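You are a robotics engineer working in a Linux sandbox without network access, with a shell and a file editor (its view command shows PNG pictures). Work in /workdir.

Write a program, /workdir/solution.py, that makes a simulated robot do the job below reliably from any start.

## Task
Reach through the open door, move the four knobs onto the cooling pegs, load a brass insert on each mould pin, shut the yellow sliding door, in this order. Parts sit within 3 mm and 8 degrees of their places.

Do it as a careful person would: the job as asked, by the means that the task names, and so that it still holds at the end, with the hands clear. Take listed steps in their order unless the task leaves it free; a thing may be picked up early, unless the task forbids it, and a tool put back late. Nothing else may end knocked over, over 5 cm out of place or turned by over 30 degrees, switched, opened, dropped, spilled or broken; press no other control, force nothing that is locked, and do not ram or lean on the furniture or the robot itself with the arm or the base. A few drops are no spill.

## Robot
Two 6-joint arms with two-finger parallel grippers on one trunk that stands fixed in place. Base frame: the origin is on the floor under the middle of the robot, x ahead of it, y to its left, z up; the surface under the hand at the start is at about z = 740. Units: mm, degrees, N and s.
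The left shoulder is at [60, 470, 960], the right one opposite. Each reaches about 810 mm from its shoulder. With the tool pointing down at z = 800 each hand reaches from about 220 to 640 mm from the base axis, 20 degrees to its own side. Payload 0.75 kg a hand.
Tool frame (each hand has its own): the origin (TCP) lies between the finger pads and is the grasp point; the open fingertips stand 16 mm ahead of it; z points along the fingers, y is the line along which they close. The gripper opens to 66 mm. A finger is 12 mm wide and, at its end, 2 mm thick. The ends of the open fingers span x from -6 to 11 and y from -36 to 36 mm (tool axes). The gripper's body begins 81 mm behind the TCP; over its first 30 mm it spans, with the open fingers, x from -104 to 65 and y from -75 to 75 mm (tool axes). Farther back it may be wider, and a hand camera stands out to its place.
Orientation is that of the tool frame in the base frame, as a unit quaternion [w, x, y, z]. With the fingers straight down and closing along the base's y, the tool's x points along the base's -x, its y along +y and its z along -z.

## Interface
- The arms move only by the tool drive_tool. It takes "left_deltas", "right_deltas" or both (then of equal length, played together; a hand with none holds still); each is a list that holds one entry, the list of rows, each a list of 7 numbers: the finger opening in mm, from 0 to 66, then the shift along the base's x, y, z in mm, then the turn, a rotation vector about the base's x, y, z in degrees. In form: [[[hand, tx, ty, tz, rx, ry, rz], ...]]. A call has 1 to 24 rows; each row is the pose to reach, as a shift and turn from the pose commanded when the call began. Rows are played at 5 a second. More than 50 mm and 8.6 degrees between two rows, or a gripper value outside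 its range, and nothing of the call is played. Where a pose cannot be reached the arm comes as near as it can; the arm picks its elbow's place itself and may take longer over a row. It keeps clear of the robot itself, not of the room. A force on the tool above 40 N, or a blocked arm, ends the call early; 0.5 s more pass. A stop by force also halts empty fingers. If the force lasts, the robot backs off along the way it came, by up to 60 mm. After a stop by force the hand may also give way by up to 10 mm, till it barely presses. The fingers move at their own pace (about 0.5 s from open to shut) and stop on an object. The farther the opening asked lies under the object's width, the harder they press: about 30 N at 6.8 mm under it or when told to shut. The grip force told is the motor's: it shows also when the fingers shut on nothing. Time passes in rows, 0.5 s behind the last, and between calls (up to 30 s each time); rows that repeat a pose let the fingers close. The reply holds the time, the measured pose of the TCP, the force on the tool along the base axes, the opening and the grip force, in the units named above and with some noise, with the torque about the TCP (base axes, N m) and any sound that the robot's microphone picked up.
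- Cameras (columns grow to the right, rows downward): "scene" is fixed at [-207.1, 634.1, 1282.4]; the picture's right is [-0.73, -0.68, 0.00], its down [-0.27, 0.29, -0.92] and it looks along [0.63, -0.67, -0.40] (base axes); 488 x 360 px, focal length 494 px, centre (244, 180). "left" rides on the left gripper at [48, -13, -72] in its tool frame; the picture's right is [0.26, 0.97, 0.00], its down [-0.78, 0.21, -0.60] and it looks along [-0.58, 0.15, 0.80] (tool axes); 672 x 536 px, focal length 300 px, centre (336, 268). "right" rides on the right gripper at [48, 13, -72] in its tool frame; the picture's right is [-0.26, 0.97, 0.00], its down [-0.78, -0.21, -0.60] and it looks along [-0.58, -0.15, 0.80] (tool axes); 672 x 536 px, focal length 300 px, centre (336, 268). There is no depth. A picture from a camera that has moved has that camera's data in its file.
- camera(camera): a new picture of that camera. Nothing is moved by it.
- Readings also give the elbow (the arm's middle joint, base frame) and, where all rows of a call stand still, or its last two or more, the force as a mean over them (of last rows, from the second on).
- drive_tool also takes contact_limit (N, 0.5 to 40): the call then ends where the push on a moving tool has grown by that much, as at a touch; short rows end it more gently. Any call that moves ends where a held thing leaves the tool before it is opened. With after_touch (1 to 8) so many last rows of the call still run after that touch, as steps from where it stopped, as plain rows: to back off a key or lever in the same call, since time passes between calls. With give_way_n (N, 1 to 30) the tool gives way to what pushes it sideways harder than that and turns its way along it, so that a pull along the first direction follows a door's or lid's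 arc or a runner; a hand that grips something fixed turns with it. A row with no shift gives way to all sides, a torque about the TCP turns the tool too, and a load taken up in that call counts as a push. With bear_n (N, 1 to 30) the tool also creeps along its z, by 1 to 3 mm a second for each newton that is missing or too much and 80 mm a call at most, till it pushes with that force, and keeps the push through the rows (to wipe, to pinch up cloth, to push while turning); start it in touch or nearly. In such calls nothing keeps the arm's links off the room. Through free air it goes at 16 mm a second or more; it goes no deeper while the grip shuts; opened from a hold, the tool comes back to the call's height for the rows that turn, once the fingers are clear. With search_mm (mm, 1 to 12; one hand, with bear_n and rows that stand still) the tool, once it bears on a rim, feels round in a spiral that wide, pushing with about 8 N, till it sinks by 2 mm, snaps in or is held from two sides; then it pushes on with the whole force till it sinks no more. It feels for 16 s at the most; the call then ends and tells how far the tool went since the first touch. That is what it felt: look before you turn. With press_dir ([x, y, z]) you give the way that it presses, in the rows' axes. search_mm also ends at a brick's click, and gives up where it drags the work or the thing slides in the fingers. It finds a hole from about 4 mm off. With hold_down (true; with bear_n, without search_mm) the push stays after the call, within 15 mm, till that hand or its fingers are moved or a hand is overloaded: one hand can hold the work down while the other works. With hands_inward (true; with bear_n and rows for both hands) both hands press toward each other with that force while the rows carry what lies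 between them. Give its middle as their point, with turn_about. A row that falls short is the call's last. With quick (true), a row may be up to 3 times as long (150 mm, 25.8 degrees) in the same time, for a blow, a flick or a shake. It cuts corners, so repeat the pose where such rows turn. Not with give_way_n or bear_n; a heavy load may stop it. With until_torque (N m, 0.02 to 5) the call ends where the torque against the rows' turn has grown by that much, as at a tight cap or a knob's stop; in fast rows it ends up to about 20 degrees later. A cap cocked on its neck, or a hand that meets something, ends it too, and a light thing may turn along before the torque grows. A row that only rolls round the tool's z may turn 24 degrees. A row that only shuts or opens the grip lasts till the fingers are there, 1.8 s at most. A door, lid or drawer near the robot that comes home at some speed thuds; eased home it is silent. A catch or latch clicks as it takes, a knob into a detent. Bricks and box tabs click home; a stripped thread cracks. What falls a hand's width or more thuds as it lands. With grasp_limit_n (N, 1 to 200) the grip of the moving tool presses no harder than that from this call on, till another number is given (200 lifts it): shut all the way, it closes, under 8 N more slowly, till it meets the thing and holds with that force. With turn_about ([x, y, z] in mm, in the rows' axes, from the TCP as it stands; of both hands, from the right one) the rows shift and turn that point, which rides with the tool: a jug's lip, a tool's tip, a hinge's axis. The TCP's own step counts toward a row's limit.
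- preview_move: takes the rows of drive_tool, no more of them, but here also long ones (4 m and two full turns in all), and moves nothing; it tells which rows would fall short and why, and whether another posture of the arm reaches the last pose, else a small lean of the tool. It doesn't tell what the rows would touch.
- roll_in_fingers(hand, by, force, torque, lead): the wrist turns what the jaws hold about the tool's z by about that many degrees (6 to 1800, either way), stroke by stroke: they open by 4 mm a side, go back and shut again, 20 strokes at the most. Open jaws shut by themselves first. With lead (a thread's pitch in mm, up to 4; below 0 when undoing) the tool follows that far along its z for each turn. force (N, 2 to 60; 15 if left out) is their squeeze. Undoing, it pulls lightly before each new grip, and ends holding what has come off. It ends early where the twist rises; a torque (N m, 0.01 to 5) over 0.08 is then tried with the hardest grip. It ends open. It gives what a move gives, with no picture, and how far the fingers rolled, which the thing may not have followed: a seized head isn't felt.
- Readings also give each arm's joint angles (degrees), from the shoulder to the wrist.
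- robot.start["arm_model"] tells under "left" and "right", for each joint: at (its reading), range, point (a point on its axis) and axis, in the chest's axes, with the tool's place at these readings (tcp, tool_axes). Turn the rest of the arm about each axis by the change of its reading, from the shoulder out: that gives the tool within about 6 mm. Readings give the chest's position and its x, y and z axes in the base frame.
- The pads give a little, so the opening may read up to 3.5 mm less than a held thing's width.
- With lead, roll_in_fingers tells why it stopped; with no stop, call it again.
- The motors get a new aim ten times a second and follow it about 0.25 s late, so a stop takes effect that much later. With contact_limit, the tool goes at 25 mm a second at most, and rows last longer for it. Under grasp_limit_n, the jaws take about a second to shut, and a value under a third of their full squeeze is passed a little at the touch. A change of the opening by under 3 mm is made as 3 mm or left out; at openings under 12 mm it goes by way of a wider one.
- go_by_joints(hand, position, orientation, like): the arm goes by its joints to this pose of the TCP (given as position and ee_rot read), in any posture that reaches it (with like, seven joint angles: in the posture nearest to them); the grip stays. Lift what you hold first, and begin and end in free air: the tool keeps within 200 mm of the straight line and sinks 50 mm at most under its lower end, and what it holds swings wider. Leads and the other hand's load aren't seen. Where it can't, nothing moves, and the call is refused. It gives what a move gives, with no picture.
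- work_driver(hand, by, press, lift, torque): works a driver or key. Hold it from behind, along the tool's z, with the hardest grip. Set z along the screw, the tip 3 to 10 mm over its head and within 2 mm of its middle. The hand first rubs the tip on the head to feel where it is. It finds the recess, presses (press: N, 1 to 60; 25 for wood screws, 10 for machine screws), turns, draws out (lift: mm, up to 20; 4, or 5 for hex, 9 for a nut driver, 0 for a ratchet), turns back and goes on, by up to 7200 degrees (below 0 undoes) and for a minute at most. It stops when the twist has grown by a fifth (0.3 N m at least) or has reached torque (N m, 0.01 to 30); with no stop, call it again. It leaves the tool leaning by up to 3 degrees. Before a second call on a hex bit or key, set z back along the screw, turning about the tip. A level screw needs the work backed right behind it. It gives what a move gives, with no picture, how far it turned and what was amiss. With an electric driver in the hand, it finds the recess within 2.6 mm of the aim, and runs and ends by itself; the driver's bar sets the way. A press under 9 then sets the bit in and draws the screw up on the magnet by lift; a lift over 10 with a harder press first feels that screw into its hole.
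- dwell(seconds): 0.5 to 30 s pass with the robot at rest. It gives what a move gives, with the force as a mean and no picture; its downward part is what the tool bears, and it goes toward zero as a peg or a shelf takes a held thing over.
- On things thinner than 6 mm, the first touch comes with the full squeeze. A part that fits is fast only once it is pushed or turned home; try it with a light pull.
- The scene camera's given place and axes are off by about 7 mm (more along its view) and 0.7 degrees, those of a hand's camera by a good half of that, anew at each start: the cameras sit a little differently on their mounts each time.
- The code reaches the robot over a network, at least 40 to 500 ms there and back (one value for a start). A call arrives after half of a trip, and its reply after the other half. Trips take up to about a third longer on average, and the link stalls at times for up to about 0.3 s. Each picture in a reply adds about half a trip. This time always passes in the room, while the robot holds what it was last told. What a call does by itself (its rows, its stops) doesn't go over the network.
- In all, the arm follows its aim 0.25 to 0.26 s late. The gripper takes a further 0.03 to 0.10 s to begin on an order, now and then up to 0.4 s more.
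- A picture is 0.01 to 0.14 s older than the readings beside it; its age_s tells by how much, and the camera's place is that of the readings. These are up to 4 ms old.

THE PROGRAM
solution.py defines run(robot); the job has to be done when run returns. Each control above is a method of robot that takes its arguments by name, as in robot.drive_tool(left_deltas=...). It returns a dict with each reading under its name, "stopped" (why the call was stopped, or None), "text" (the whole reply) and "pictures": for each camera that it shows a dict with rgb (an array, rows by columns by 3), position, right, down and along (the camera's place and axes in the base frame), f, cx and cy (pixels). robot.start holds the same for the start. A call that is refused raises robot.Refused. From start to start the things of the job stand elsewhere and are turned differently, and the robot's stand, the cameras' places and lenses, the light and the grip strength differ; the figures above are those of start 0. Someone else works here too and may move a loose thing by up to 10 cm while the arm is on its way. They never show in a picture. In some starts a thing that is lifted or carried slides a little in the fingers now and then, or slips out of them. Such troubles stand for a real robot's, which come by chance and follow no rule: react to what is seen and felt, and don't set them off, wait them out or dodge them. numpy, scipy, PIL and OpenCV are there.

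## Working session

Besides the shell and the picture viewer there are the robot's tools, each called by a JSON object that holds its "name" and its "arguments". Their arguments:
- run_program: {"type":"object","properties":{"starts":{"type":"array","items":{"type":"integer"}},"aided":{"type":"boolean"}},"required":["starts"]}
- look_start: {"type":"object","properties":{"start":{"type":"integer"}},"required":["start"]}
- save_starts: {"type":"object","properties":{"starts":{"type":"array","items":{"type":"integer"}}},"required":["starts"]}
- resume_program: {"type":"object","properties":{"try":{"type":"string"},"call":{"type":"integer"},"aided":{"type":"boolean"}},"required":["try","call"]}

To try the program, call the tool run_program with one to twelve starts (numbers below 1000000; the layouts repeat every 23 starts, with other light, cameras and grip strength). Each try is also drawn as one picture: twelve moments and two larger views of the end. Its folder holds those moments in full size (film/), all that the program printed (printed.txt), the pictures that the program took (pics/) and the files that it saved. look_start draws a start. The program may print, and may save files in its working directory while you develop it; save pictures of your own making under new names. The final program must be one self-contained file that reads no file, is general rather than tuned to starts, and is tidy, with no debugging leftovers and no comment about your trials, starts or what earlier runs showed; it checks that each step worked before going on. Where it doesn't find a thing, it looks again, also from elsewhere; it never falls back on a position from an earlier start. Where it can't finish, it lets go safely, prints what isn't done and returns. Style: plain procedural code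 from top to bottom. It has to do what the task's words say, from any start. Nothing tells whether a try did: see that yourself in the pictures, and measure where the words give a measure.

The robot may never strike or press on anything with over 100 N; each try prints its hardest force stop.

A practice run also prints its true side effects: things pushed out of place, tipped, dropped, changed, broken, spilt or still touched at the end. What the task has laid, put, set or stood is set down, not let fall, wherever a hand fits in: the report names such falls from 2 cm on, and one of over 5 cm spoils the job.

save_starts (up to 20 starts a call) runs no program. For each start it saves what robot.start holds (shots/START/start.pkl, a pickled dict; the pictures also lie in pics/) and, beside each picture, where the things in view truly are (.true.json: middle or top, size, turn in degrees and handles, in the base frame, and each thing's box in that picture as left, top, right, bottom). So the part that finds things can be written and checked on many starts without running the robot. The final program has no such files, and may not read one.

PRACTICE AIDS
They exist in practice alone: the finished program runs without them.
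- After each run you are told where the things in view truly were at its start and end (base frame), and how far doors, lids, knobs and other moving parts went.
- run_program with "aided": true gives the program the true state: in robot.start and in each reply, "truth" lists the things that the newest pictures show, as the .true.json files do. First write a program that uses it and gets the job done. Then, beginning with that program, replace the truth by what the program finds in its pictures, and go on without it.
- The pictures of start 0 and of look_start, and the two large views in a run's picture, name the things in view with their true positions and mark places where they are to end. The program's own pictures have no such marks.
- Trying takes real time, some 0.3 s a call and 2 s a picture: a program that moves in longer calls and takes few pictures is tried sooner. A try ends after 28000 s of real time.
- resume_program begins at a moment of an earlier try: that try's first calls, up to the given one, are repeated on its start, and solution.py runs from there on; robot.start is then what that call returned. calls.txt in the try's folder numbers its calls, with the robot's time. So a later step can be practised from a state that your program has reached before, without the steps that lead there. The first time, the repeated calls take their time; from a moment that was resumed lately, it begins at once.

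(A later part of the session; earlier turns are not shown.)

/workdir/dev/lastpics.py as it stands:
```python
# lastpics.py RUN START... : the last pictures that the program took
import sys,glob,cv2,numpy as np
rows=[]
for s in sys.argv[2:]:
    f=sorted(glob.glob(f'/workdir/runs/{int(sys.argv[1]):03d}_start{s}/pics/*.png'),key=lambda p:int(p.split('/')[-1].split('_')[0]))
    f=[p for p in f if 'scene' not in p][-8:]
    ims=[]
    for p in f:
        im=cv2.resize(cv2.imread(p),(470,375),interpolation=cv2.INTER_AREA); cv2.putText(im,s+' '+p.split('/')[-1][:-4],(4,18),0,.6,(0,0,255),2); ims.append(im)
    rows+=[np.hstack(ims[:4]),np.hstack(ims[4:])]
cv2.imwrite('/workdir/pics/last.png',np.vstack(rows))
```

View /workdir/pics/mould.png

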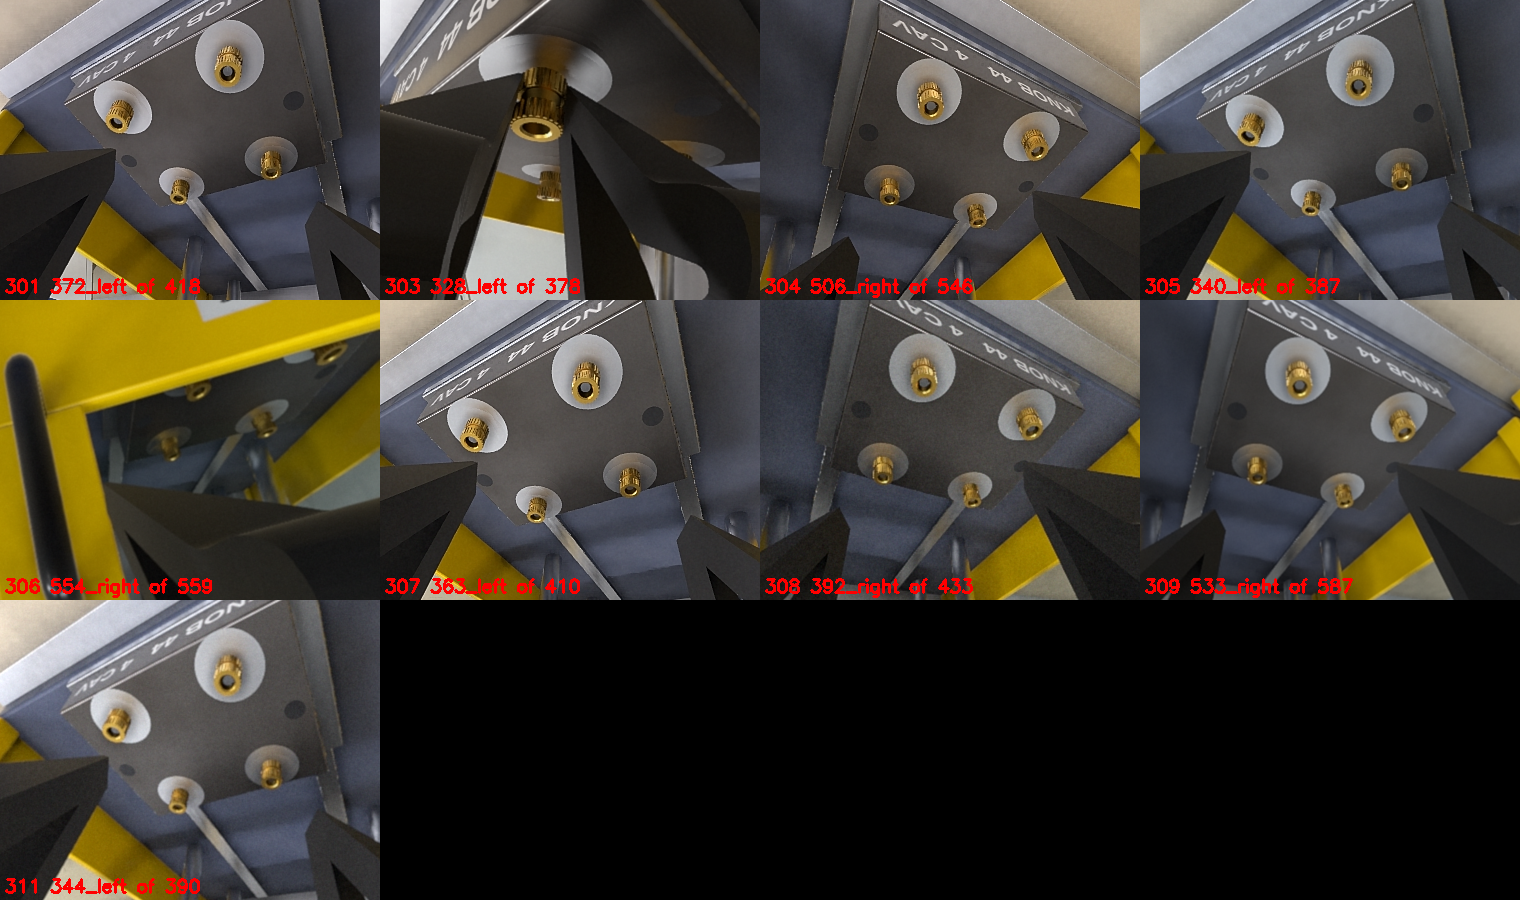

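View /workdir/runs/041_start311/film.png

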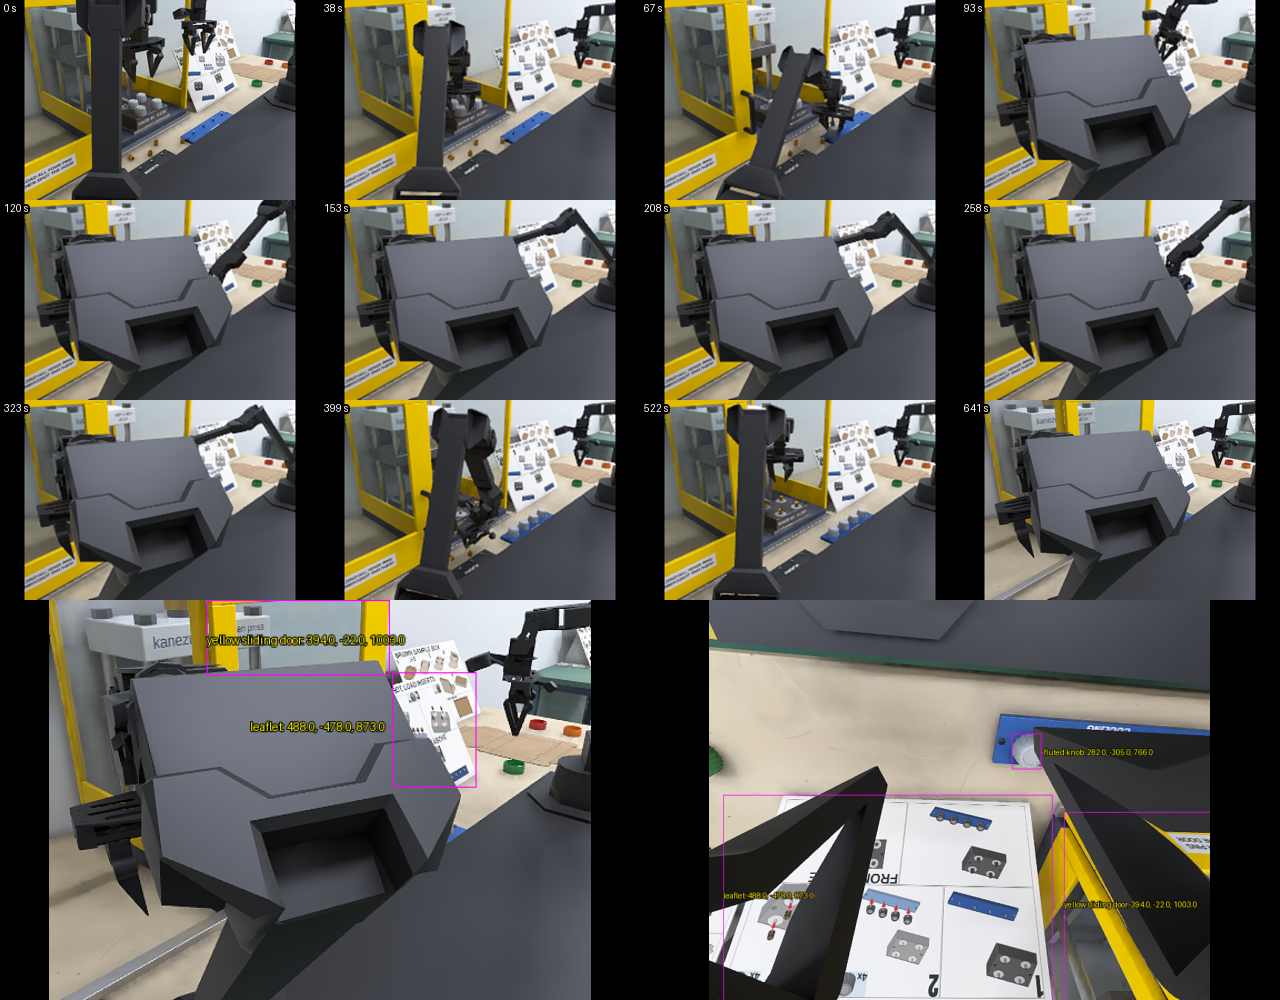

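```bash
cd /workdir && python3 dev/lastpics.py 41 303 311; sed -n '/288/,/315/p' runs/040_start233/log.txt | head -80 | cut -c1-200
```

```text
[288] view 62 right 57/80 10/10 0/0 24/30 62/62 K4 I4
Setback: the insert does not show where it was.
[289] job 16.2 left insert [365.7  77.1 749. ] [-0. -0.  1.] ('mould', (-42.2, 43.6, 835.0)) [ 0.6  0.1 -0.8]
[289] grip 34.0 [-1.  -0.   1.2]
[296] view 63 left 85/179 1/3 0/0 0/0 38/39 K4 I4
[296] grip 34.0 [-1.  -0.   1.2]
[300] at grip [-0.2 -0.4 -0.7] [-2.2  4.6  2. ]
[301] view 64 left 106/167 0/0 0/0 0/0 0/6 K4 I4
[304] at grip [ 0.  -0.2  0.8] [0.  0.1 1.2]
[305] gap 0.0
Setback: the fingers missed the insert.
[308] job 36.9 left insert [375.5  77.4 749.2] [-0. -0.  1.] ('mould', (-42.2, 43.6, 835.0)) [ 0.7  0.1 -0.7]
[308] grip 23.0 [-1.  -0.   8.2]
[311] view 65 left 62/87 13/13 0/0 0/0 33/37 K4 I4
Setback: the insert lies otherwise than it seemed.
[312] job 14.9 left insert [366.4  68.5 748.9] [-0. -0.  1.] ('mould', (-42.2, 43.6, 835.0)) [ 0.7  0.  -0.7]
[312] grip 34.0 [-0.  -0.   1.2]
[315] view 66 left 115/206 0/8 0/0 0/0 22/26 K4 I4
```

View /workdir/pics/last.png

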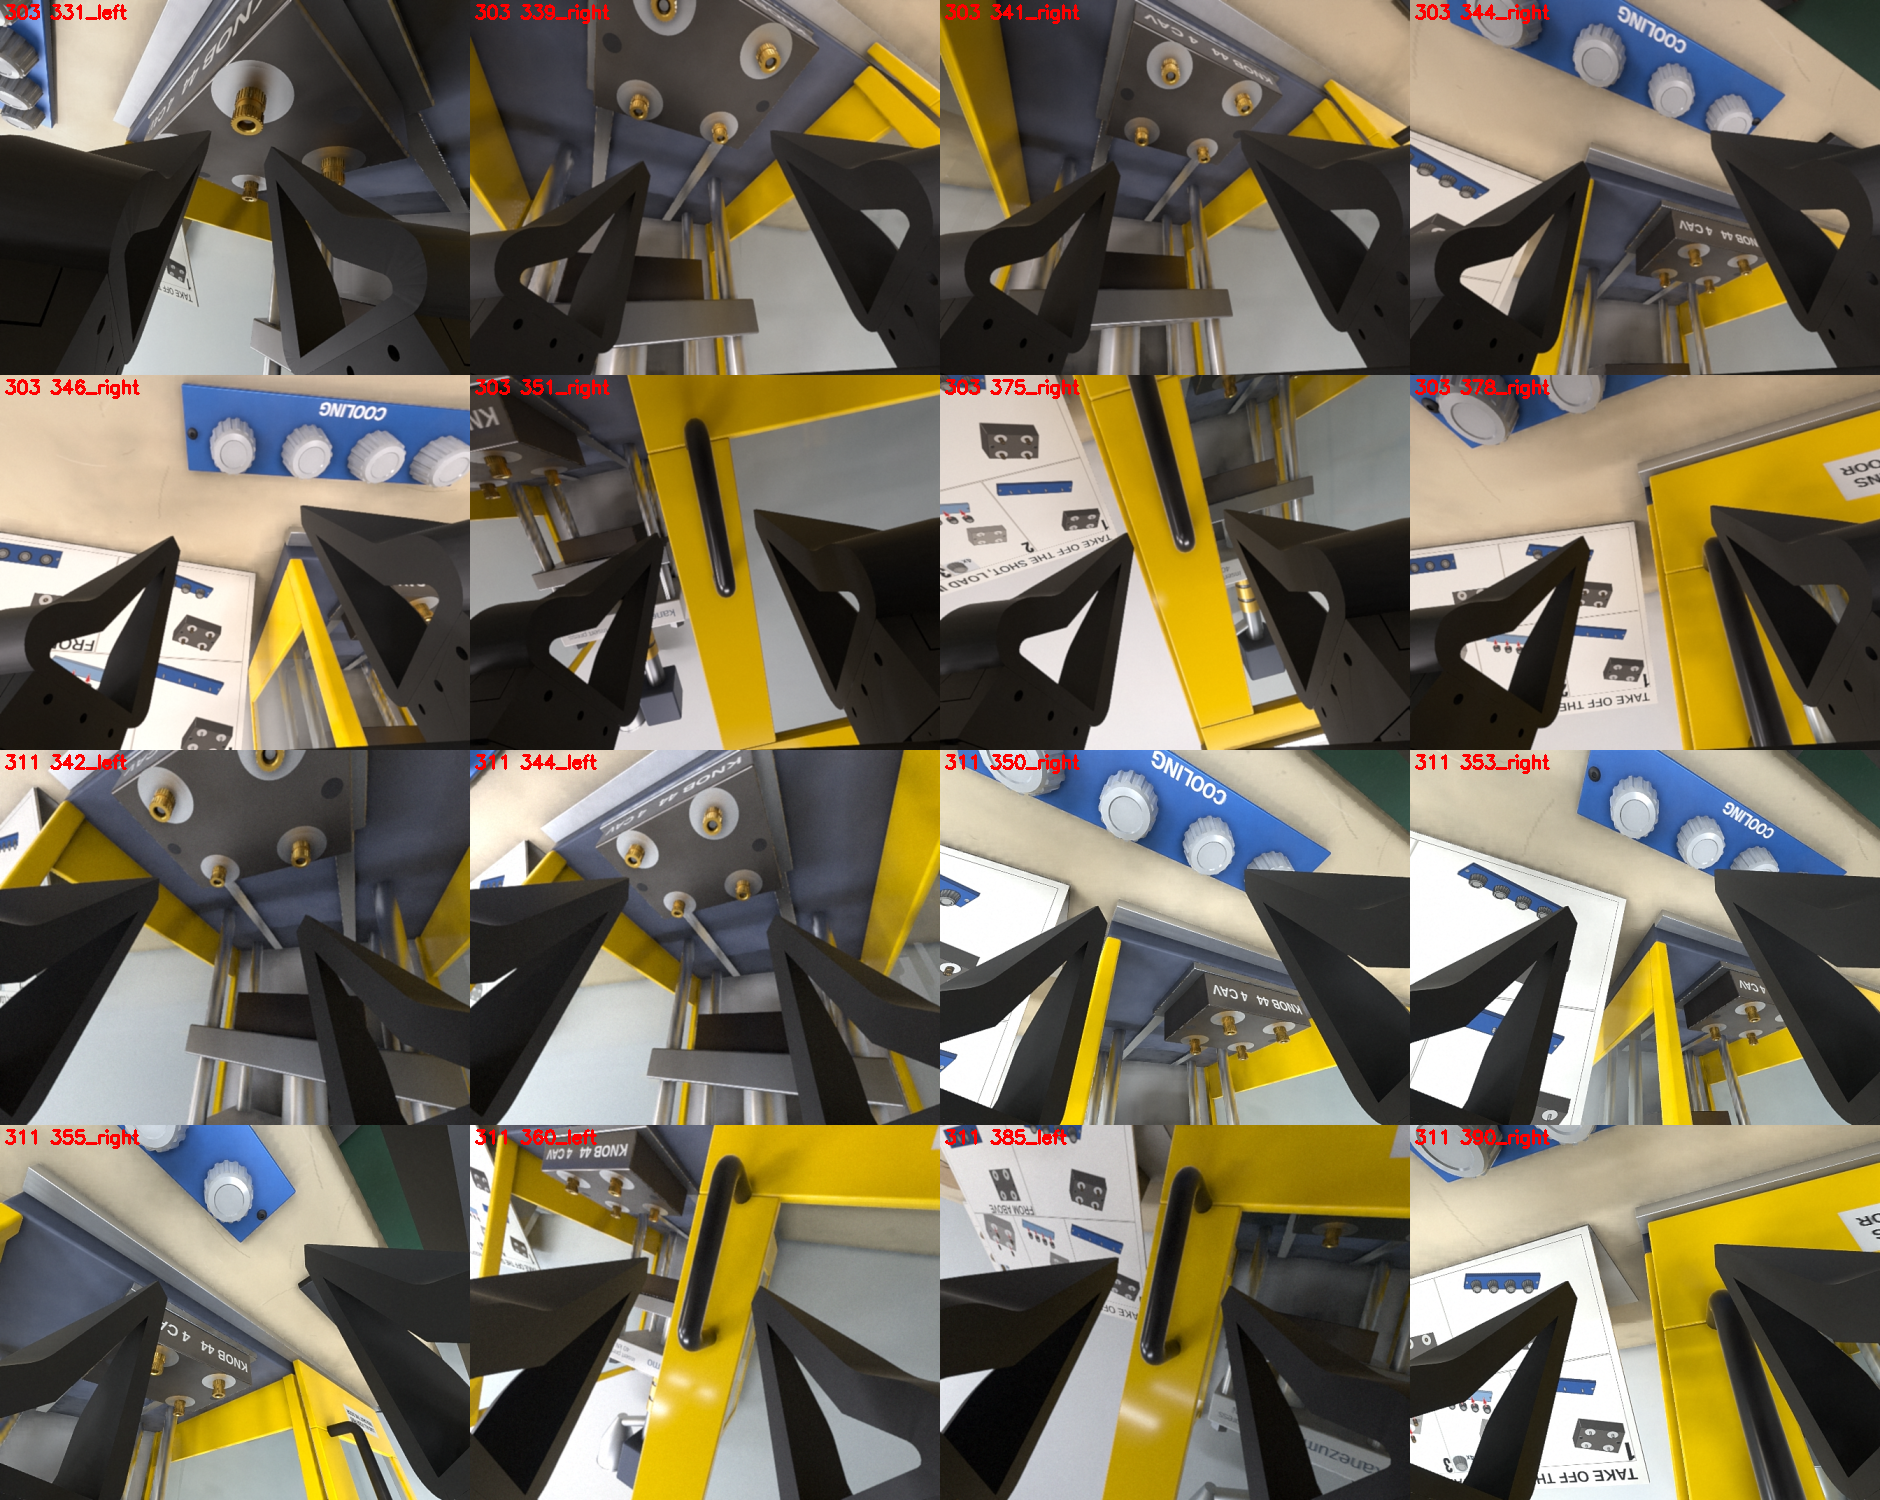

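```bash
cd /workdir && cp solution.py dev/final_candidate_2.py && sed -n 1,560p solution.py
```

```text
"""Take the four knobs off the mould, load a brass insert on each pin and shut the door.

The hand cameras see the machine's edges, which tell both where the machine stands and how far the
arms' readings are off. Every part is looked at again before it is gripped, while it is held and
after it is let go. Lengths are in mm, angles in degrees.
"""
from contextlib import suppress
from itertools import product
from types import SimpleNamespace

import cv2
import numpy as np
from scipy.linalg import block_diag
from scipy.optimize import linear_sum_assignment
from scipy.spatial.transform import Rotation

UP = np.array([0.0, 0.0, 1.0])
HANDS = ("left", "right")

# ---------------------------------------------------------------------------------------------
# The equipment. x and y count from the middle of the mould, z from the floor. Each frame has its
# own shift and turn, which is measured; the machine's carries the others.
# ---------------------------------------------------------------------------------------------
FRAMES = ("machine", "mould", "cooling", "rack", "door")
TABLE_Z = 740.0
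MOULD_Z = 835.0
PLATE_Z = 752.0
DOOR_TRAVEL = 395.0
# The door's gap when it is open, when it is slid aside to get behind it, and what is aimed at to shut it.
DOOR_WIDE, DOOR_AJAR, DOOR_HOME = 390.0, 30.0, -15.0
HANDLE = np.array([-126.2, 235.4, 930.0])
HANDLE_RADIUS, HANDLE_HALF = 8.0, 66.0
DISC_RADIUS = 21.8
PIN_RADIUS, PIN_TOP_RADIUS = 4.0, 2.9
PIN_HEIGHT = {"mould": 15.0, "cooling": 13.8, "rack": 6.8}
PINS = {
    "mould": [(x, y, MOULD_Z) for x in (42.2, -42.2) for y in (43.6, -43.6)],
    "cooling": [(-193.0, -190.0 + 70.0 * k, PLATE_Z) for k in (1.5, 0.5, -0.5, -1.5)],
    "rack": [(-193.0, 170.0 + 50.0 * k, PLATE_Z) for k in (1.5, 0.5, -0.5, -1.5)],
}

SPOTS = [(-130.0, y, TABLE_Z) for y in range(-200, 151, 50)] + [(x, 10.0, TABLE_Z) for x in (-170, -205)]

# Colour mixes (red, green, blue) that are higher inside an outline than outside.
YELLOW = np.array([0.5, 0.5, -1.0])
PANEL = YELLOW.copy()
BLUISH = np.array([-1.0, 0.0, 1.0])
STEEL = np.array([-4.0, 0.0, 4.0])
DARK_STEEL = np.array([1.5, 0.0, -2.5])
BRIGHT = np.array([0.33, 0.34, 0.33])
REDDISH = np.array([1.0, 0.0, 0.0])
BLACK = np.column_stack([-YELLOW, -BRIGHT])
BRASS = np.array([1.2, 0.0, -2.0])
GREY = np.column_stack([BRIGHT + 0.3 * REDDISH, 2 * BLUISH, 2 * BLUISH - 0.7 * BRIGHT, -BLUISH])

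# name: frame, lowest corner, highest corner, colour of the outline if it serves as a landmark
BOXES = {
    "table": ("machine", (-280, -1200, 700), (700, 1200, TABLE_Z), None),
    "sill": ("machine", (-92.6, -210, TABLE_Z), (-68.8, 600, 754), None),
    "bed": ("machine", (-68.8, -208, TABLE_Z), (440, 208, 779.7), None),
    "slide": ("mould", (-69.5, -97, 783), (69.5, 97, 789.5), None),
    "runners": ("machine", (-66, -91, 779.7), (400, 91, 784.5), None),
    "mould": ("mould", (-63.7, -84.6, 789.5), (62.2, 84.6, MOULD_Z), DARK_STEEL),
    "left panel": ("machine", (-48, 200, 775), (402.6, 210, 860), None),
    "right panel": ("machine", (-48, -210, 775), (402.6, -200, 860), None),
    "left pane": ("machine", (-48, 202, 866), (440, 209, 1300), None),
    "right pane": ("machine", (-48, -209, 866), (440, -202, 1300), None),
    "left post": ("machine", (-66, 194.8, 779.7), (-48, 210, 1300), YELLOW),
    "right post": ("machine", (-66, -210, 779.7), (-48, -194.8, 1300), YELLOW),
    "top rail": ("machine", (-100, -215, 1275), (-47, 610, 1320), None),
    "press": ("machine", (170, -150, 925), (420, 150, 1300), None),
    "door": ("door", (-85.8, 195.6, 758), (-75.5, 595.3, 1280), YELLOW),
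    "handle foot": ("door", (-126, 227.4, 862), (-86, 243.4, 878), None),
    "handle head": ("door", (-126, 227.4, 982), (-86, 243.4, 998), None),
    "cooling": ("cooling", (-234.7, -339.6, TABLE_Z), (-165.6, -40.7, PLATE_Z), None),
    "rack": ("rack", (-224.8, 60.5, TABLE_Z), (-175.5, 279.8, PLATE_Z), -BRIGHT),
}
DOOR_BOXES = ("door", "handle", "handle foot", "handle head")
YELLOW_BOXES = ("door", "left post", "right post", "left panel", "right panel")
# More landmarks: the tops of the sill and the cooling plate, whose sides mirror the table, the
# panels as far as the panes leave them bare, and the feet of the left panel and of the bed.
FACES = (("machine", (-92.6, -200, 753.6), (-60, 200, 753.6), STEEL),
         ("machine", (-92.6, 215, 753.6), (-69, 590, 753.6), STEEL),
         ("cooling", (-234.9, -339.8, 750.7), (-165.4, -40.5, PLATE_Z), BLUISH),
         ("machine", (-48, 200, 779.7), (402.6, 206.7, 860), PANEL),
         ("machine", (-48, -206.7, 779.7), (402.6, -200, 860), PANEL),
         ("machine", (-48, 205, 778.8), (402.6, 209.8, 778.8), PANEL),
         ("machine", (-60, 200, TABLE_Z), (402.6, 208, TABLE_Z), -BRIGHT))
# Room kept free for the leaflet stand beside the machine, and the robot's own deck (base frame)
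# with the margin that the arms keep from it by themselves.
LEAFLET_ROOM = [((-150, -750, 740), (200, -225, 830)), ((-110, -750, 740), (200, -225, 920)),
                ((-50, -750, 740), (200, -225, 1010)), ((-215, -750, 740), (200, -400, 800))]
DECK, DECK_MARGIN = ((-220, -620, 780), (178, 620, 833)), 5.0

# rings: radius and height above the middle along the part's outline; grip_at: height of the grip
KNOB = SimpleNamespace(name="knob", rings=((22, -14), (19, 9), (15.5, 14)), half=14.0, radius=22.0,
                       colour=GREY, likely=0.65, sure=0.85, reversible=False, goal="cooling",
                       opening=58.0, gaps=(22, 47), grip_at=-3.0, odd_tilts=(32, 64, 135, 158))
INSERT = SimpleNamespace(name="insert", rings=((7.8, -9), (7.8, 9)), half=9.0, radius=8.0,
                         colour=BRASS, likely=0.5, sure=0.7, reversible=True, goal="mould",
                         opening=34.0, gaps=(9, 19.5), grip_at=1.2, odd_tilts=(45,))
BORE_RADIUS, BORE_END = 4.5, 8.6
FLUTES = 16
FLUTED = [(19.7 - 0.13 * h, h) for h in (-10, -6, -2, 2, 5)]
EDGE_ERROR = 0.3

# ---------------------------------------------------------------------------------------------
# The hand (tool frame). A finger's y counts outward from its gripping face.
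# ---------------------------------------------------------------------------------------------
GRIP_POINT = np.array([3.5, 0.0, 11.0])
TIP_POINT = np.array([1.5, 0.0, 13.3])
FINGER_EDGES = np.array([[(8.6, -0.7, 14.9), (0.1, -0.9, 14.6)],
                         [(-0.1, -0.9, 15.4), (-23.9, 5.6, -52.1)],
                         [(8.6, 0.6, 16.8), (18.5, 20.5, -30.8)]])
FINGER_PIECES = [np.array(p, float) for p in (
    [(8.5, 0, 17), (0, 0, 15.5), (8.5, 2, 17), (0, 2, 15.5), (-29, 8, -50), (-29, 25, -50),
     (17, 6, -33), (18, 19, -33), (15, 8, -55), (15, 25, -55)],
    [(x, y, z) for x, z in ((17, -33), (27, -42), (28, -48), (24, -56), (21, -66), (-29, -50),
                            (-25, -66)) for y in (6, 25)])]
# z, and the spans in x and y there
FINGER_SECTIONS = ((16.3, -6, 8.6, -0.4, 1.8), (11, -6, 9.8, -0.3, 3), (4, -6, 11.3, 0.2, 5.7),
                   (-5, -7.6, 13.2, 1.1, 9.3), (-16, -12, 15.5, 2.2, 13.6), (-29, -17, 18, 3.5, 19.5),
                   (-43, -23, 28, 5, 25), (-57, -27, 25, 6, 25))
# Middle and radius: the fingers' rail, the brackets on both sides and the wrist.
BODY_SPHERES = (*((0, y, -88, 28) for y in (-52, -26, 0, 26, 52)), (38, 0, -105, 25),
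                (-82, 0, -112, 31), (-45, 0, -128, 26), (0, 0, -125, 38), (0, 0, -160, 38),
                (0, 0, -198, 38))
HOVER = 38.0
RISES = (4.0, 18.0, HOVER + 8)
SLANT = 0.7
DEAR = 10.0
ROUGH = 30.0
RELEASE = 14.0
HANDLE_GRIP = np.array([3.0, 0.0, 5.0])
# The attitudes of the hand to choose from.
YAWS = np.arange(-180.0, 180.0, 10.0)
SKEWS = np.array([-20.0, -10.0, 0.0, 10.0, 20.0])
LEANS = np.arange(-50.0, 81.0, 5.0)
# Half the dead band of each joint, and the joints' range with some room to spare.
PLAY = np.array([0.14, 0.28, 0.32, 0.15, 0.15, 0.15])
JOINT_LOW = np.array([-120.0, -60.0, 28.0, -162.0, 14.0, -164.0])
JOINT_HIGH = np.array([120.0, 66.0, 169.0, 162.0, 118.0, 164.0])


class Setback(Exception):
    """A step did not work and has to be tried again."""


class GiveUp(Exception):
    """A step cannot be done."""


# ---------------------------------------------------------------------------------------------
# Geometry and kinematics
# ---------------------------------------------------------------------------------------------
def unit(v):
    return v / np.maximum(np.linalg.norm(v, axis=-1, keepdims=True), 1e-9)


def rotation(vector):
    return Rotation.from_rotvec(vector, degrees=True).as_matrix()


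def rotation_vector(matrix):
    return Rotation.from_matrix(matrix).as_rotvec(degrees=True)


def about(axis, angle):
    """Rotation matrices about the axis of that index, for an angle or an array of them."""
    angle = np.radians(angle)
    i, j = (axis + 1) % 3, (axis + 2) % 3
    matrix = np.zeros(np.shape(angle) + (3, 3))
    matrix[..., axis, axis] = 1.0
    matrix[..., i, i] = matrix[..., j, j] = np.cos(angle)
    matrix[..., j, i] = np.sin(angle)
    matrix[..., i, j] = -np.sin(angle)
    return matrix


def angle_between(a, b):
    return np.degrees(np.arccos(np.clip(np.sum(unit(a) * unit(b), axis=-1), -1, 1)))


def across(axis):
    """Two unit vectors square to the axis and to each other; the first is level."""
    first = unit(np.cross(UP, axis)) if abs(axis[2]) < 0.9999 else np.array([0.0, 1.0, 0.0])
    return np.array([first, np.cross(axis, first)])


def hand_attitude(yaw, lean):
    """Tool axes with the fingers closing level and leaning from straight down toward yaw."""
    return about(2, yaw) @ about(1, 180.0 - np.asarray(lean))


def chain(arm, q):
    """Elbow, wrist, TCP and tool axes for one or many sets of the six joint angles."""
    q = np.asarray(q, float)
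    swing = about(2, arm.side * q[..., 0])
    elbow = arm.shoulder + (swing @ about(1, q[..., 1] + arm.crook))[..., 2] * arm.lengths[0]
    forearm = swing @ about(1, q[..., 1] + q[..., 2])
    wrist = elbow + forearm[..., 2] * arm.lengths[1]
    axes = (forearm @ about(2, arm.side * q[..., 3]) @ about(1, q[..., 4])
            @ about(2, arm.side * q[..., 5]))
    return elbow, wrist, wrist + axes[..., 2] * arm.lengths[2], axes


def forward(arm, q):
    return chain(arm, q)[2:]


def inverse(arm, position, axes):
    """Joint angles for one or many tool poses, with the elbow up. Out of reach, the elbow is
    straight, which lies outside the joints' range."""
    upper, fore, hand = arm.lengths
    to_wrist = position - axes[..., 2] * hand - arm.shoulder
    heading = np.degrees(np.arctan2(to_wrist[..., 1], to_wrist[..., 0]))
    span = np.linalg.norm(to_wrist, axis=-1)
    aim = angle_between(to_wrist, UP)
    rise, drop = (np.degrees(np.arccos(np.clip((a * a + span ** 2 - b * b) / (2 * a * span), -1, 1)))
                  for a, b in ((upper, fore), (fore, upper)))
    rest = np.swapaxes(about(2, heading) @ about(1, aim + drop), -1, -2) @ axes
    return np.stack([arm.side * heading, aim - rise - arm.crook, rise + drop + arm.crook,
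                     arm.side * np.degrees(np.arctan2(rest[..., 1, 2], rest[..., 0, 2])),
                     np.degrees(np.arccos(np.clip(rest[..., 2, 2], -1, 1))),
                     arm.side * np.degrees(np.arctan2(rest[..., 2, 1], -rest[..., 2, 0]))], axis=-1)


def joints_near(arm, q, position, axes=None):
    """The joint angles nearest to q that give this position and, if given, these axes."""
    for _ in range(2):
        positions, attitudes = forward(arm, q + np.vstack([np.zeros(6), 0.01 * np.eye(6)]))
        misses = position - positions
        if axes is not None:
            misses = np.hstack([misses, 5 * rotation_vector(axes @ np.swapaxes(attitudes, 1, 2))])
        slope = (misses[0] - misses[1:]).T / 0.01
        q = q + np.linalg.solve(slope.T @ slope + 0.01 * np.eye(6), slope.T @ misses[0])
    return q


def picture_axes(picture):
    return Rotation.from_matrix(np.column_stack([picture[k] for k in ("right", "down", "along")])
                                ).as_matrix()


def take_reading(arm, reply):
    """Note an arm's joints and grip from a reply; the TCP's reading refines the joints'."""
    coarse = np.delete(np.array(reply[arm.name + "_joint angles"], float), 2)
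    arm.q = joints_near(arm, coarse, np.array(reply[arm.name + "_position"], float))
    arm.gap = float(reply[arm.name + "_finger_gap"])
    arm.force = np.array(reply[arm.name + "_wrist_force"], float)


def new_arm(start, name):
    model = start["arm_model"][name]
    shoulder, elbow, wrist = (np.array(model["point"][k], float) for k in (1, 3, 5))
    upper = elbow - shoulder
    outward = about(2, -np.sign(shoulder[1]) * model["at"][0])[:, 0]
    arm = SimpleNamespace(
        name=name, side=-np.sign(shoulder[1]), index=12 * HANDS.index(name),
        shoulder=shoulder + np.array(start["chest position"]),
        lengths=np.linalg.norm([upper, wrist - elbow, np.array(model["tcp"]) - wrist], axis=1),
        crook=np.degrees(np.arctan2(upper @ outward, upper[2])) - model["at"][1],
        opening=66.0, held=None, grip=None, gripped_at=None, cocked=False, parked=False)
    take_reading(arm, start)
    arm.command = arm.q.copy()
    position, axes = forward(arm, arm.q)
    picture = start["pictures"][name]
    arm.mount = (np.array(picture["position"]) - position) @ axes, axes.T @ picture_axes(picture)
    return arm


# ---------------------------------------------------------------------------------------------
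# What is believed about the arms' errors and the equipment's place (a Kalman filter). For each
# arm: six joint offsets, the camera's shift and its turn; for each frame: x, y and turn.
# ---------------------------------------------------------------------------------------------
def new_world(robot):
    arm_spread = [1.0, 1.0, 1.0, 2.5, 2.0, 2.5] + [3.5] * 3 + [0.3] * 3
    frame_spread = [30, 30, 5] + [3, 3, 0.5] + [4, 4, 0.7] * 2 + [1, 6, 0.05]
    return SimpleNamespace(
        robot=robot, arms=[new_arm(robot.start, name) for name in HANDS], parts=[],
        state=np.zeros(39), cov=np.diag(np.square(2 * arm_spread + frame_spread)),
        turn_of=KNOB, lost=set(), lost_at=None, searched=False, leaflet_back=0.0, setbacks=0,
        detours=0, door_goal=DOOR_WIDE, clicked=False, leaning=False, random=np.random.default_rng(0))


def frame_slice(frame):
    return slice(24 + 3 * FRAMES.index(frame), 27 + 3 * FRAMES.index(frame))


def frame_pose(state, frame):
    """Origin and axes of a frame in the base frame."""
    x, y, turn = state[frame_slice("machine")]
    origin, axes = np.array([x, y, 0.0]), about(2, turn)
    if frame != "machine":
        x, y, turn = state[frame_slice(frame)]
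        origin, axes = origin + axes @ [x, y, 0.0], axes @ about(2, turn)
    return origin, axes


def placed(state, frame, points):
    origin, axes = frame_pose(state, frame)
    return origin + np.asarray(points, float) @ axes.T


def in_machine(world, points):
    """Points of the base frame in the machine's."""
    origin, axes = frame_pose(world.state, "machine")
    return (points - origin) @ axes


def door_gap(world):
    return DOOR_TRAVEL + world.state[frame_slice("door")][1]


def true_joints(world, arm):
    return arm.q + world.state[arm.index:arm.index + 6]


def tool_pose(world, arm):
    return forward(arm, true_joints(world, arm))


def camera_at(state, view):
    """The camera of a view, with the errors of this state taken out."""
    errors = state[view.arm.index:view.arm.index + 12]
    position, axes = forward(view.arm, view.q + errors[:6])
    return SimpleNamespace(position=position + axes @ (view.arm.mount[0] + errors[6:9]),
                           axes=axes @ rotation(errors[9:]) @ view.arm.mount[1],
                           f=view.f, centre=view.centre, tool=(position, axes))


def slopes(function, x):
    """A function's values at x, and their derivatives."""
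    now = function(x)
    return now, np.array([(function(x + 0.01 * d) - now) / 0.01 for d in np.eye(len(x))]).T


def fit_step(misses, estimate, prior, prior_cov, scale):
    """One robust Gauss-Newton step. misses(x) gives errors in units of their spread; those over
    scale count less and less. Returns the new estimate and its covariance."""
    now, slope = slopes(misses, estimate)
    stiffness = np.linalg.inv(prior_cov)
    step = np.zeros(len(estimate))
    for _ in range(6):
        weighted = slope.T / (1 + ((now + slope @ step) / scale) ** 2) ** 2
        cov = np.linalg.inv(weighted @ slope + stiffness)
        step = cov @ (stiffness @ (prior - estimate) - weighted @ now)
    return estimate + step, cov


# ---------------------------------------------------------------------------------------------
# Distances to the equipment and the parts
# ---------------------------------------------------------------------------------------------
def pin_places(world, frame):
    return placed(world.state, frame, PINS[frame])


def among(thing, things):
    return any(thing is other for other in things)


def part_cone(part, grown=0.0):
    kind = part.kind
    return part.centre, part.axis, kind.half + grown, kind.radius + grown, kind.rings[1][0] + grown


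def solids(world, without=(), extra=(), keep_free=True):
    """All that stands about, except the named boxes and the given parts: boxes (axes, middle along
    them, half size) and cones (middle, axis, half height, radius at the foot and at the top)."""
    poses = {frame: frame_pose(world.state, frame) for frame in FRAMES}
    boxes = [(poses[frame], low, high) for name, (frame, low, high, _) in BOXES.items()
             if name not in without] + [((np.zeros(3), np.eye(3)), *DECK)]
    if keep_free:
        boxes += [((np.zeros(3), np.eye(3)), DECK[0], np.add(DECK[1], DECK_MARGIN))]
        boxes += [(poses["machine"], np.add(low, (world.leaflet_back, 0, 0)), high)
                  for low, high in LEAFLET_ROOM]
    boxes = [(axes, origin @ axes + np.add(high, low) / 2, np.subtract(high, low) / 2)
             for (origin, axes), low, high in boxes]
    cones = [(arm.shoulder - 100 * UP, UP, 120, 70, 70) for arm in world.arms] + list(extra)
    cones += [(foot + UP * height / 2, UP, height / 2, PIN_RADIUS, PIN_RADIUS)
              for frame, height in PIN_HEIGHT.items() if "pins" not in without
              for foot in pin_places(world, frame)]
    if "handle" not in without:
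        cones += [(placed(world.state, "door", HANDLE), UP, HANDLE_HALF, HANDLE_RADIUS, HANDLE_RADIUS)]
    cones += [part_cone(part) for part in world.parts
              if not among(part, [*without, *(arm.held for arm in world.arms)])]
    return [[np.array(column, np.float32) for column in zip(*rows)] for rows in (boxes, cones)]


def cone_distances(cones, points):
    """Signed distances of points (coordinate, cone, point) from their cones."""
    centres, directions, heights, feet, tops = (column.T[..., None] for column in cones)
    along = ((points - centres) * directions).sum(0)
    radius = feet + (tops - feet) * np.clip(0.5 + along / (2 * heights), 0, 1)
    side = np.sqrt(np.maximum(np.square(points - centres).sum(0) - along ** 2, 0)) - radius
    end = np.abs(along) - heights
    return np.hypot(np.maximum(side, 0), np.maximum(end, 0)) + np.minimum(np.maximum(side, end), 0)


def distance_to(obstacles, points):
    """Signed distance from each point to the nearest obstacle."""
    (axes, middles, halves), cones = obstacles
    flat = points.reshape(-1, 3).astype(np.float32).T
    out = np.abs(axes.transpose(2, 0, 1) @ flat - middles.T[..., None]) - halves.T[..., None]
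    boxes = np.sqrt(np.square(np.maximum(out, 0)).sum(0)) + np.minimum(out.max(0), 0)
    return np.minimum(boxes.min(0), cone_distances(cones, flat[:, None]).min(0)).reshape(points.shape[:-1])


def in_sight(eye, obstacles, points):
    """Which points no obstacle hides from an eye."""
    (axes, middles, halves), cones = obstacles
    length = np.linalg.norm(eye - points, axis=1)
    toward = unit(eye - points)
    faces = np.multiply.outer([-1, 1], halves - 0.7) + middles
    crossings = (faces[:, :, None] - points @ axes) / (toward @ axes + 1e-9)
    enter, leave = crossings.min(0).max(-1), crossings.max(0).min(-1)
    seen = ~np.any(np.maximum(enter, 2.5) < np.minimum(leave, length), axis=0)
    nearest = np.einsum("cnk,nk->cn", cones[0][:, None] - points, toward)
    for share in (-1.0, -0.5, 0.0, 0.5, 1.0):
        gone = np.clip(nearest + share * cones[2][:, None], 2.5, length)
        seen &= cone_distances(cones, points.T[:, None] + gone * toward.T[:, None]).min(0) > -0.7
    return seen


def floor_under(world, points):
    """Height of the surface that a part at each of these points would rest on."""
    points = np.asarray(points, float)
    height = np.full(points.shape[:-1], TABLE_Z)
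    for name in ("sill", "bed", "runners", "slide", "mould", "cooling", "rack"):
        frame, low, high, _ = BOXES[name]
        origin, axes = frame_pose(world.state, frame)
        local = (points[..., :2] - origin[:2]) @ axes[:2, :2]
        over = np.all((local >= low[:2]) & (local <= high[:2]), axis=-1)
        height = np.where(over, np.maximum(height, high[2]), height)
    return np.where(points[..., 0] < DECK[1][0], DECK[1][2], height)


# ---------------------------------------------------------------------------------------------
# Pictures: outlines and the edges found along them
# ---------------------------------------------------------------------------------------------
def new_view(arm, picture):
    axes = picture_axes(picture) @ arm.mount[1].T
    q = joints_near(arm, arm.q, np.array(picture["position"]) - axes @ arm.mount[0], axes)
    rgb = np.asarray(picture["rgb"], np.float32)[..., :3]
    return SimpleNamespace(arm=arm, q=q, gap=arm.gap, f=float(picture["f"]),
                           centre=np.array([picture["cx"], picture["cy"]], float),
                           rgb=cv2.GaussianBlur(rgb, (0, 0), 0.7))


def project(camera, points):
    local = (points - camera.position) @ camera.axes
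    return camera.centre + camera.f * local[..., :2] / np.maximum(local[..., 2:], 1.0)


def rays_through(camera, pixels):
    flat = (pixels - camera.centre) / camera.f
    return unit(np.concatenate([flat, np.ones(flat.shape[:-1] + (1,))], axis=-1) @ camera.axes.T)


def sample(image, pixels, mode=cv2.INTER_LINEAR):
    """The image's values at pixels of any shape."""
    flat = np.clip(pixels.reshape(-1, 2) - 0.5, -9, 9999).astype(np.float32)
    values = cv2.remap(image, np.resize(flat, (len(flat) // 500 + 1, 500, 2)), None, mode,
                       borderMode=cv2.BORDER_REPLICATE)
    return values.reshape(-1, *image.shape[2:])[:len(flat)].reshape(pixels.shape[:-1] + image.shape[2:])


def finger_points(camera, gap, side, points):
    position, axes = camera.tool
    return position + ((points + [0, gap / 2, 0]) * [1, side, 1]) @ axes.T


def set_camera(world, view, rim=3):
    """Give the view its camera as now believed, and mark what the fingers leave free."""
    view.camera = camera_at(world.state, view)
    free = np.ones(view.rgb.shape[:2], np.uint8)
    for side, piece in product((-1, 1), FINGER_PIECES):
        corners = project(view.camera, finger_points(view.camera, view.gap, side, piece))
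        cv2.fillConvexPoly(free, cv2.convexHull(np.round(corners).astype(np.int32)), 0)
    free[[0, -1]] = free[:, [0, -1]] = 0
    view.free = cv2.erode(free, np.ones((2 * rim + 1, 2 * rim + 1), np.uint8))


def in_picture(view, points):
    ahead = (points - view.camera.position) @ view.camera.axes[:, 2] > 20
    return ahead & (sample(view.free, project(view.camera, points), cv2.INTER_NEAREST) > 0)


def circle(centre, axis, radius, count=40):
    turn = np.linspace(0, 2 * np.pi, count, endpoint=False)
    return centre + radius * np.column_stack([np.cos(turn), np.sin(turn)]) @ across(axis)


def round_outline(camera, corners, count):
    """Points along the outline of a convex body, and the outward normals in the picture."""
    pixels = project(camera, corners)
    hull = cv2.convexHull(pixels.astype(np.float32), returnPoints=False)[:, 0]
    hull = np.append(hull, hull[0])
    run = np.append(0, np.cumsum(np.linalg.norm(np.diff(pixels[hull], axis=0), axis=1)))
    stops = np.linspace(0, run[-1], count, endpoint=False)
    points = np.column_stack([np.interp(stops, run, corners[hull, k]) for k in range(3)])
    pixels = project(camera, points)
    normals = unit(np.roll(pixels, 1, 0) - np.roll(pixels, -1, 0))[:, ::-1] * [1, -1]
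    return points, normals * np.sign(np.sum((pixels - pixels.mean(0)) * normals))


def line_outline(camera, start, end, outward, count):
    """Points along a straight edge, and its normals in the picture on the outward side."""
    points = start + np.outer((np.arange(count) + 0.5) / count, end - start)
    pixels = project(camera, points)
    normals = unit(project(camera, points + unit(end - start)) - pixels)[:, ::-1] * [1, -1]
    side = np.sum((project(camera, points + outward) - pixels) * normals, axis=1)
    return points, normals * np.sign(side)[:, None]


def box_outlines(camera, pose, low, high):
    """The edges of a box between a face that the camera sees and one that it doesn't, except at
    the foot of a wall that it only grazes."""
    origin, axes = pose
    eye = (camera.position - origin) @ axes
    corners = np.array([low, high], float)
    facing = np.array([eye < corners[0], eye > corners[1]])
    for k, a, b in product(range(3), (0, 1), (0, 1)):
        i, j = (k + 1) % 3, (k + 2) % 3
        if facing[a, i] != facing[b, j] and high[k] - low[k] > 25:
            ends, outward = corners.copy(), np.zeros(3)
            ends[:, i], ends[:, j] = corners[a, i], corners[b, j]
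            outward[[i, j]] = 2 * a - 1, 2 * b - 1
            before, above = (eye - ends[0])[:2] @ outward[:2], eye[2] - high[2]
            if outward[2] >= 0 or high[2] - low[2] < 3 or before > 0.45 * above:
                yield line_outline(camera, *(origin + ends @ axes.T), axes @ outward,
                                   int((high[k] - low[k]) / 6))


def landmarks(state, camera):
    """The outlines of the equipment, each as frame, colour, points and normals."""
    marks = [(frame, colour, *edge) for frame, low, high, colour in (*BOXES.values(), *FACES)
             if colour is not None
             for edge in box_outlines(camera, frame_pose(state, frame), low, high)]
    handle = placed(state, "door", HANDLE)
    marks += [("door", BLACK, *line_outline(camera, edge - 48 * UP, edge + 48 * UP, edge - handle, 16))
              for edge in handle + np.outer([-1, 1], HANDLE_RADIUS * across(unit(handle - camera.position))[0])]
    rounds = [("mould", BRIGHT, foot, DISC_RADIUS, 60) for foot in PINS["mould"]]
    rounds += [(frame, REDDISH, foot + UP * PIN_HEIGHT[frame], PIN_TOP_RADIUS, 16)
               for frame in ("cooling", "rack") for foot in PINS[frame]]
    for frame, colour, centre, radius, count in rounds:
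        corners = placed(state, frame, circle(np.array(centre), UP, radius))
        if np.all((corners - camera.position) @ camera.axes[:, 2] > 20):
            steepness = abs(unit(camera.position - corners.mean(0))[2])
            points, normals = round_outline(camera, corners, int(count * np.clip(3 * steepness, 0.25, 1)))
            whole = (frame != "mould") | (np.abs((points - placed(state, frame, UP))
                                                 @ frame_pose(state, frame)[1][:, 0]) < 60.0)
            marks.append((frame, colour, points[whole], normals[whole]))
    return marks


def contrast(inside, outside, colour):
    """How much more of a colour, or of any of several, lies inside than outside, relative to the
    brightness."""
    step = (inside - outside) @ colour
```

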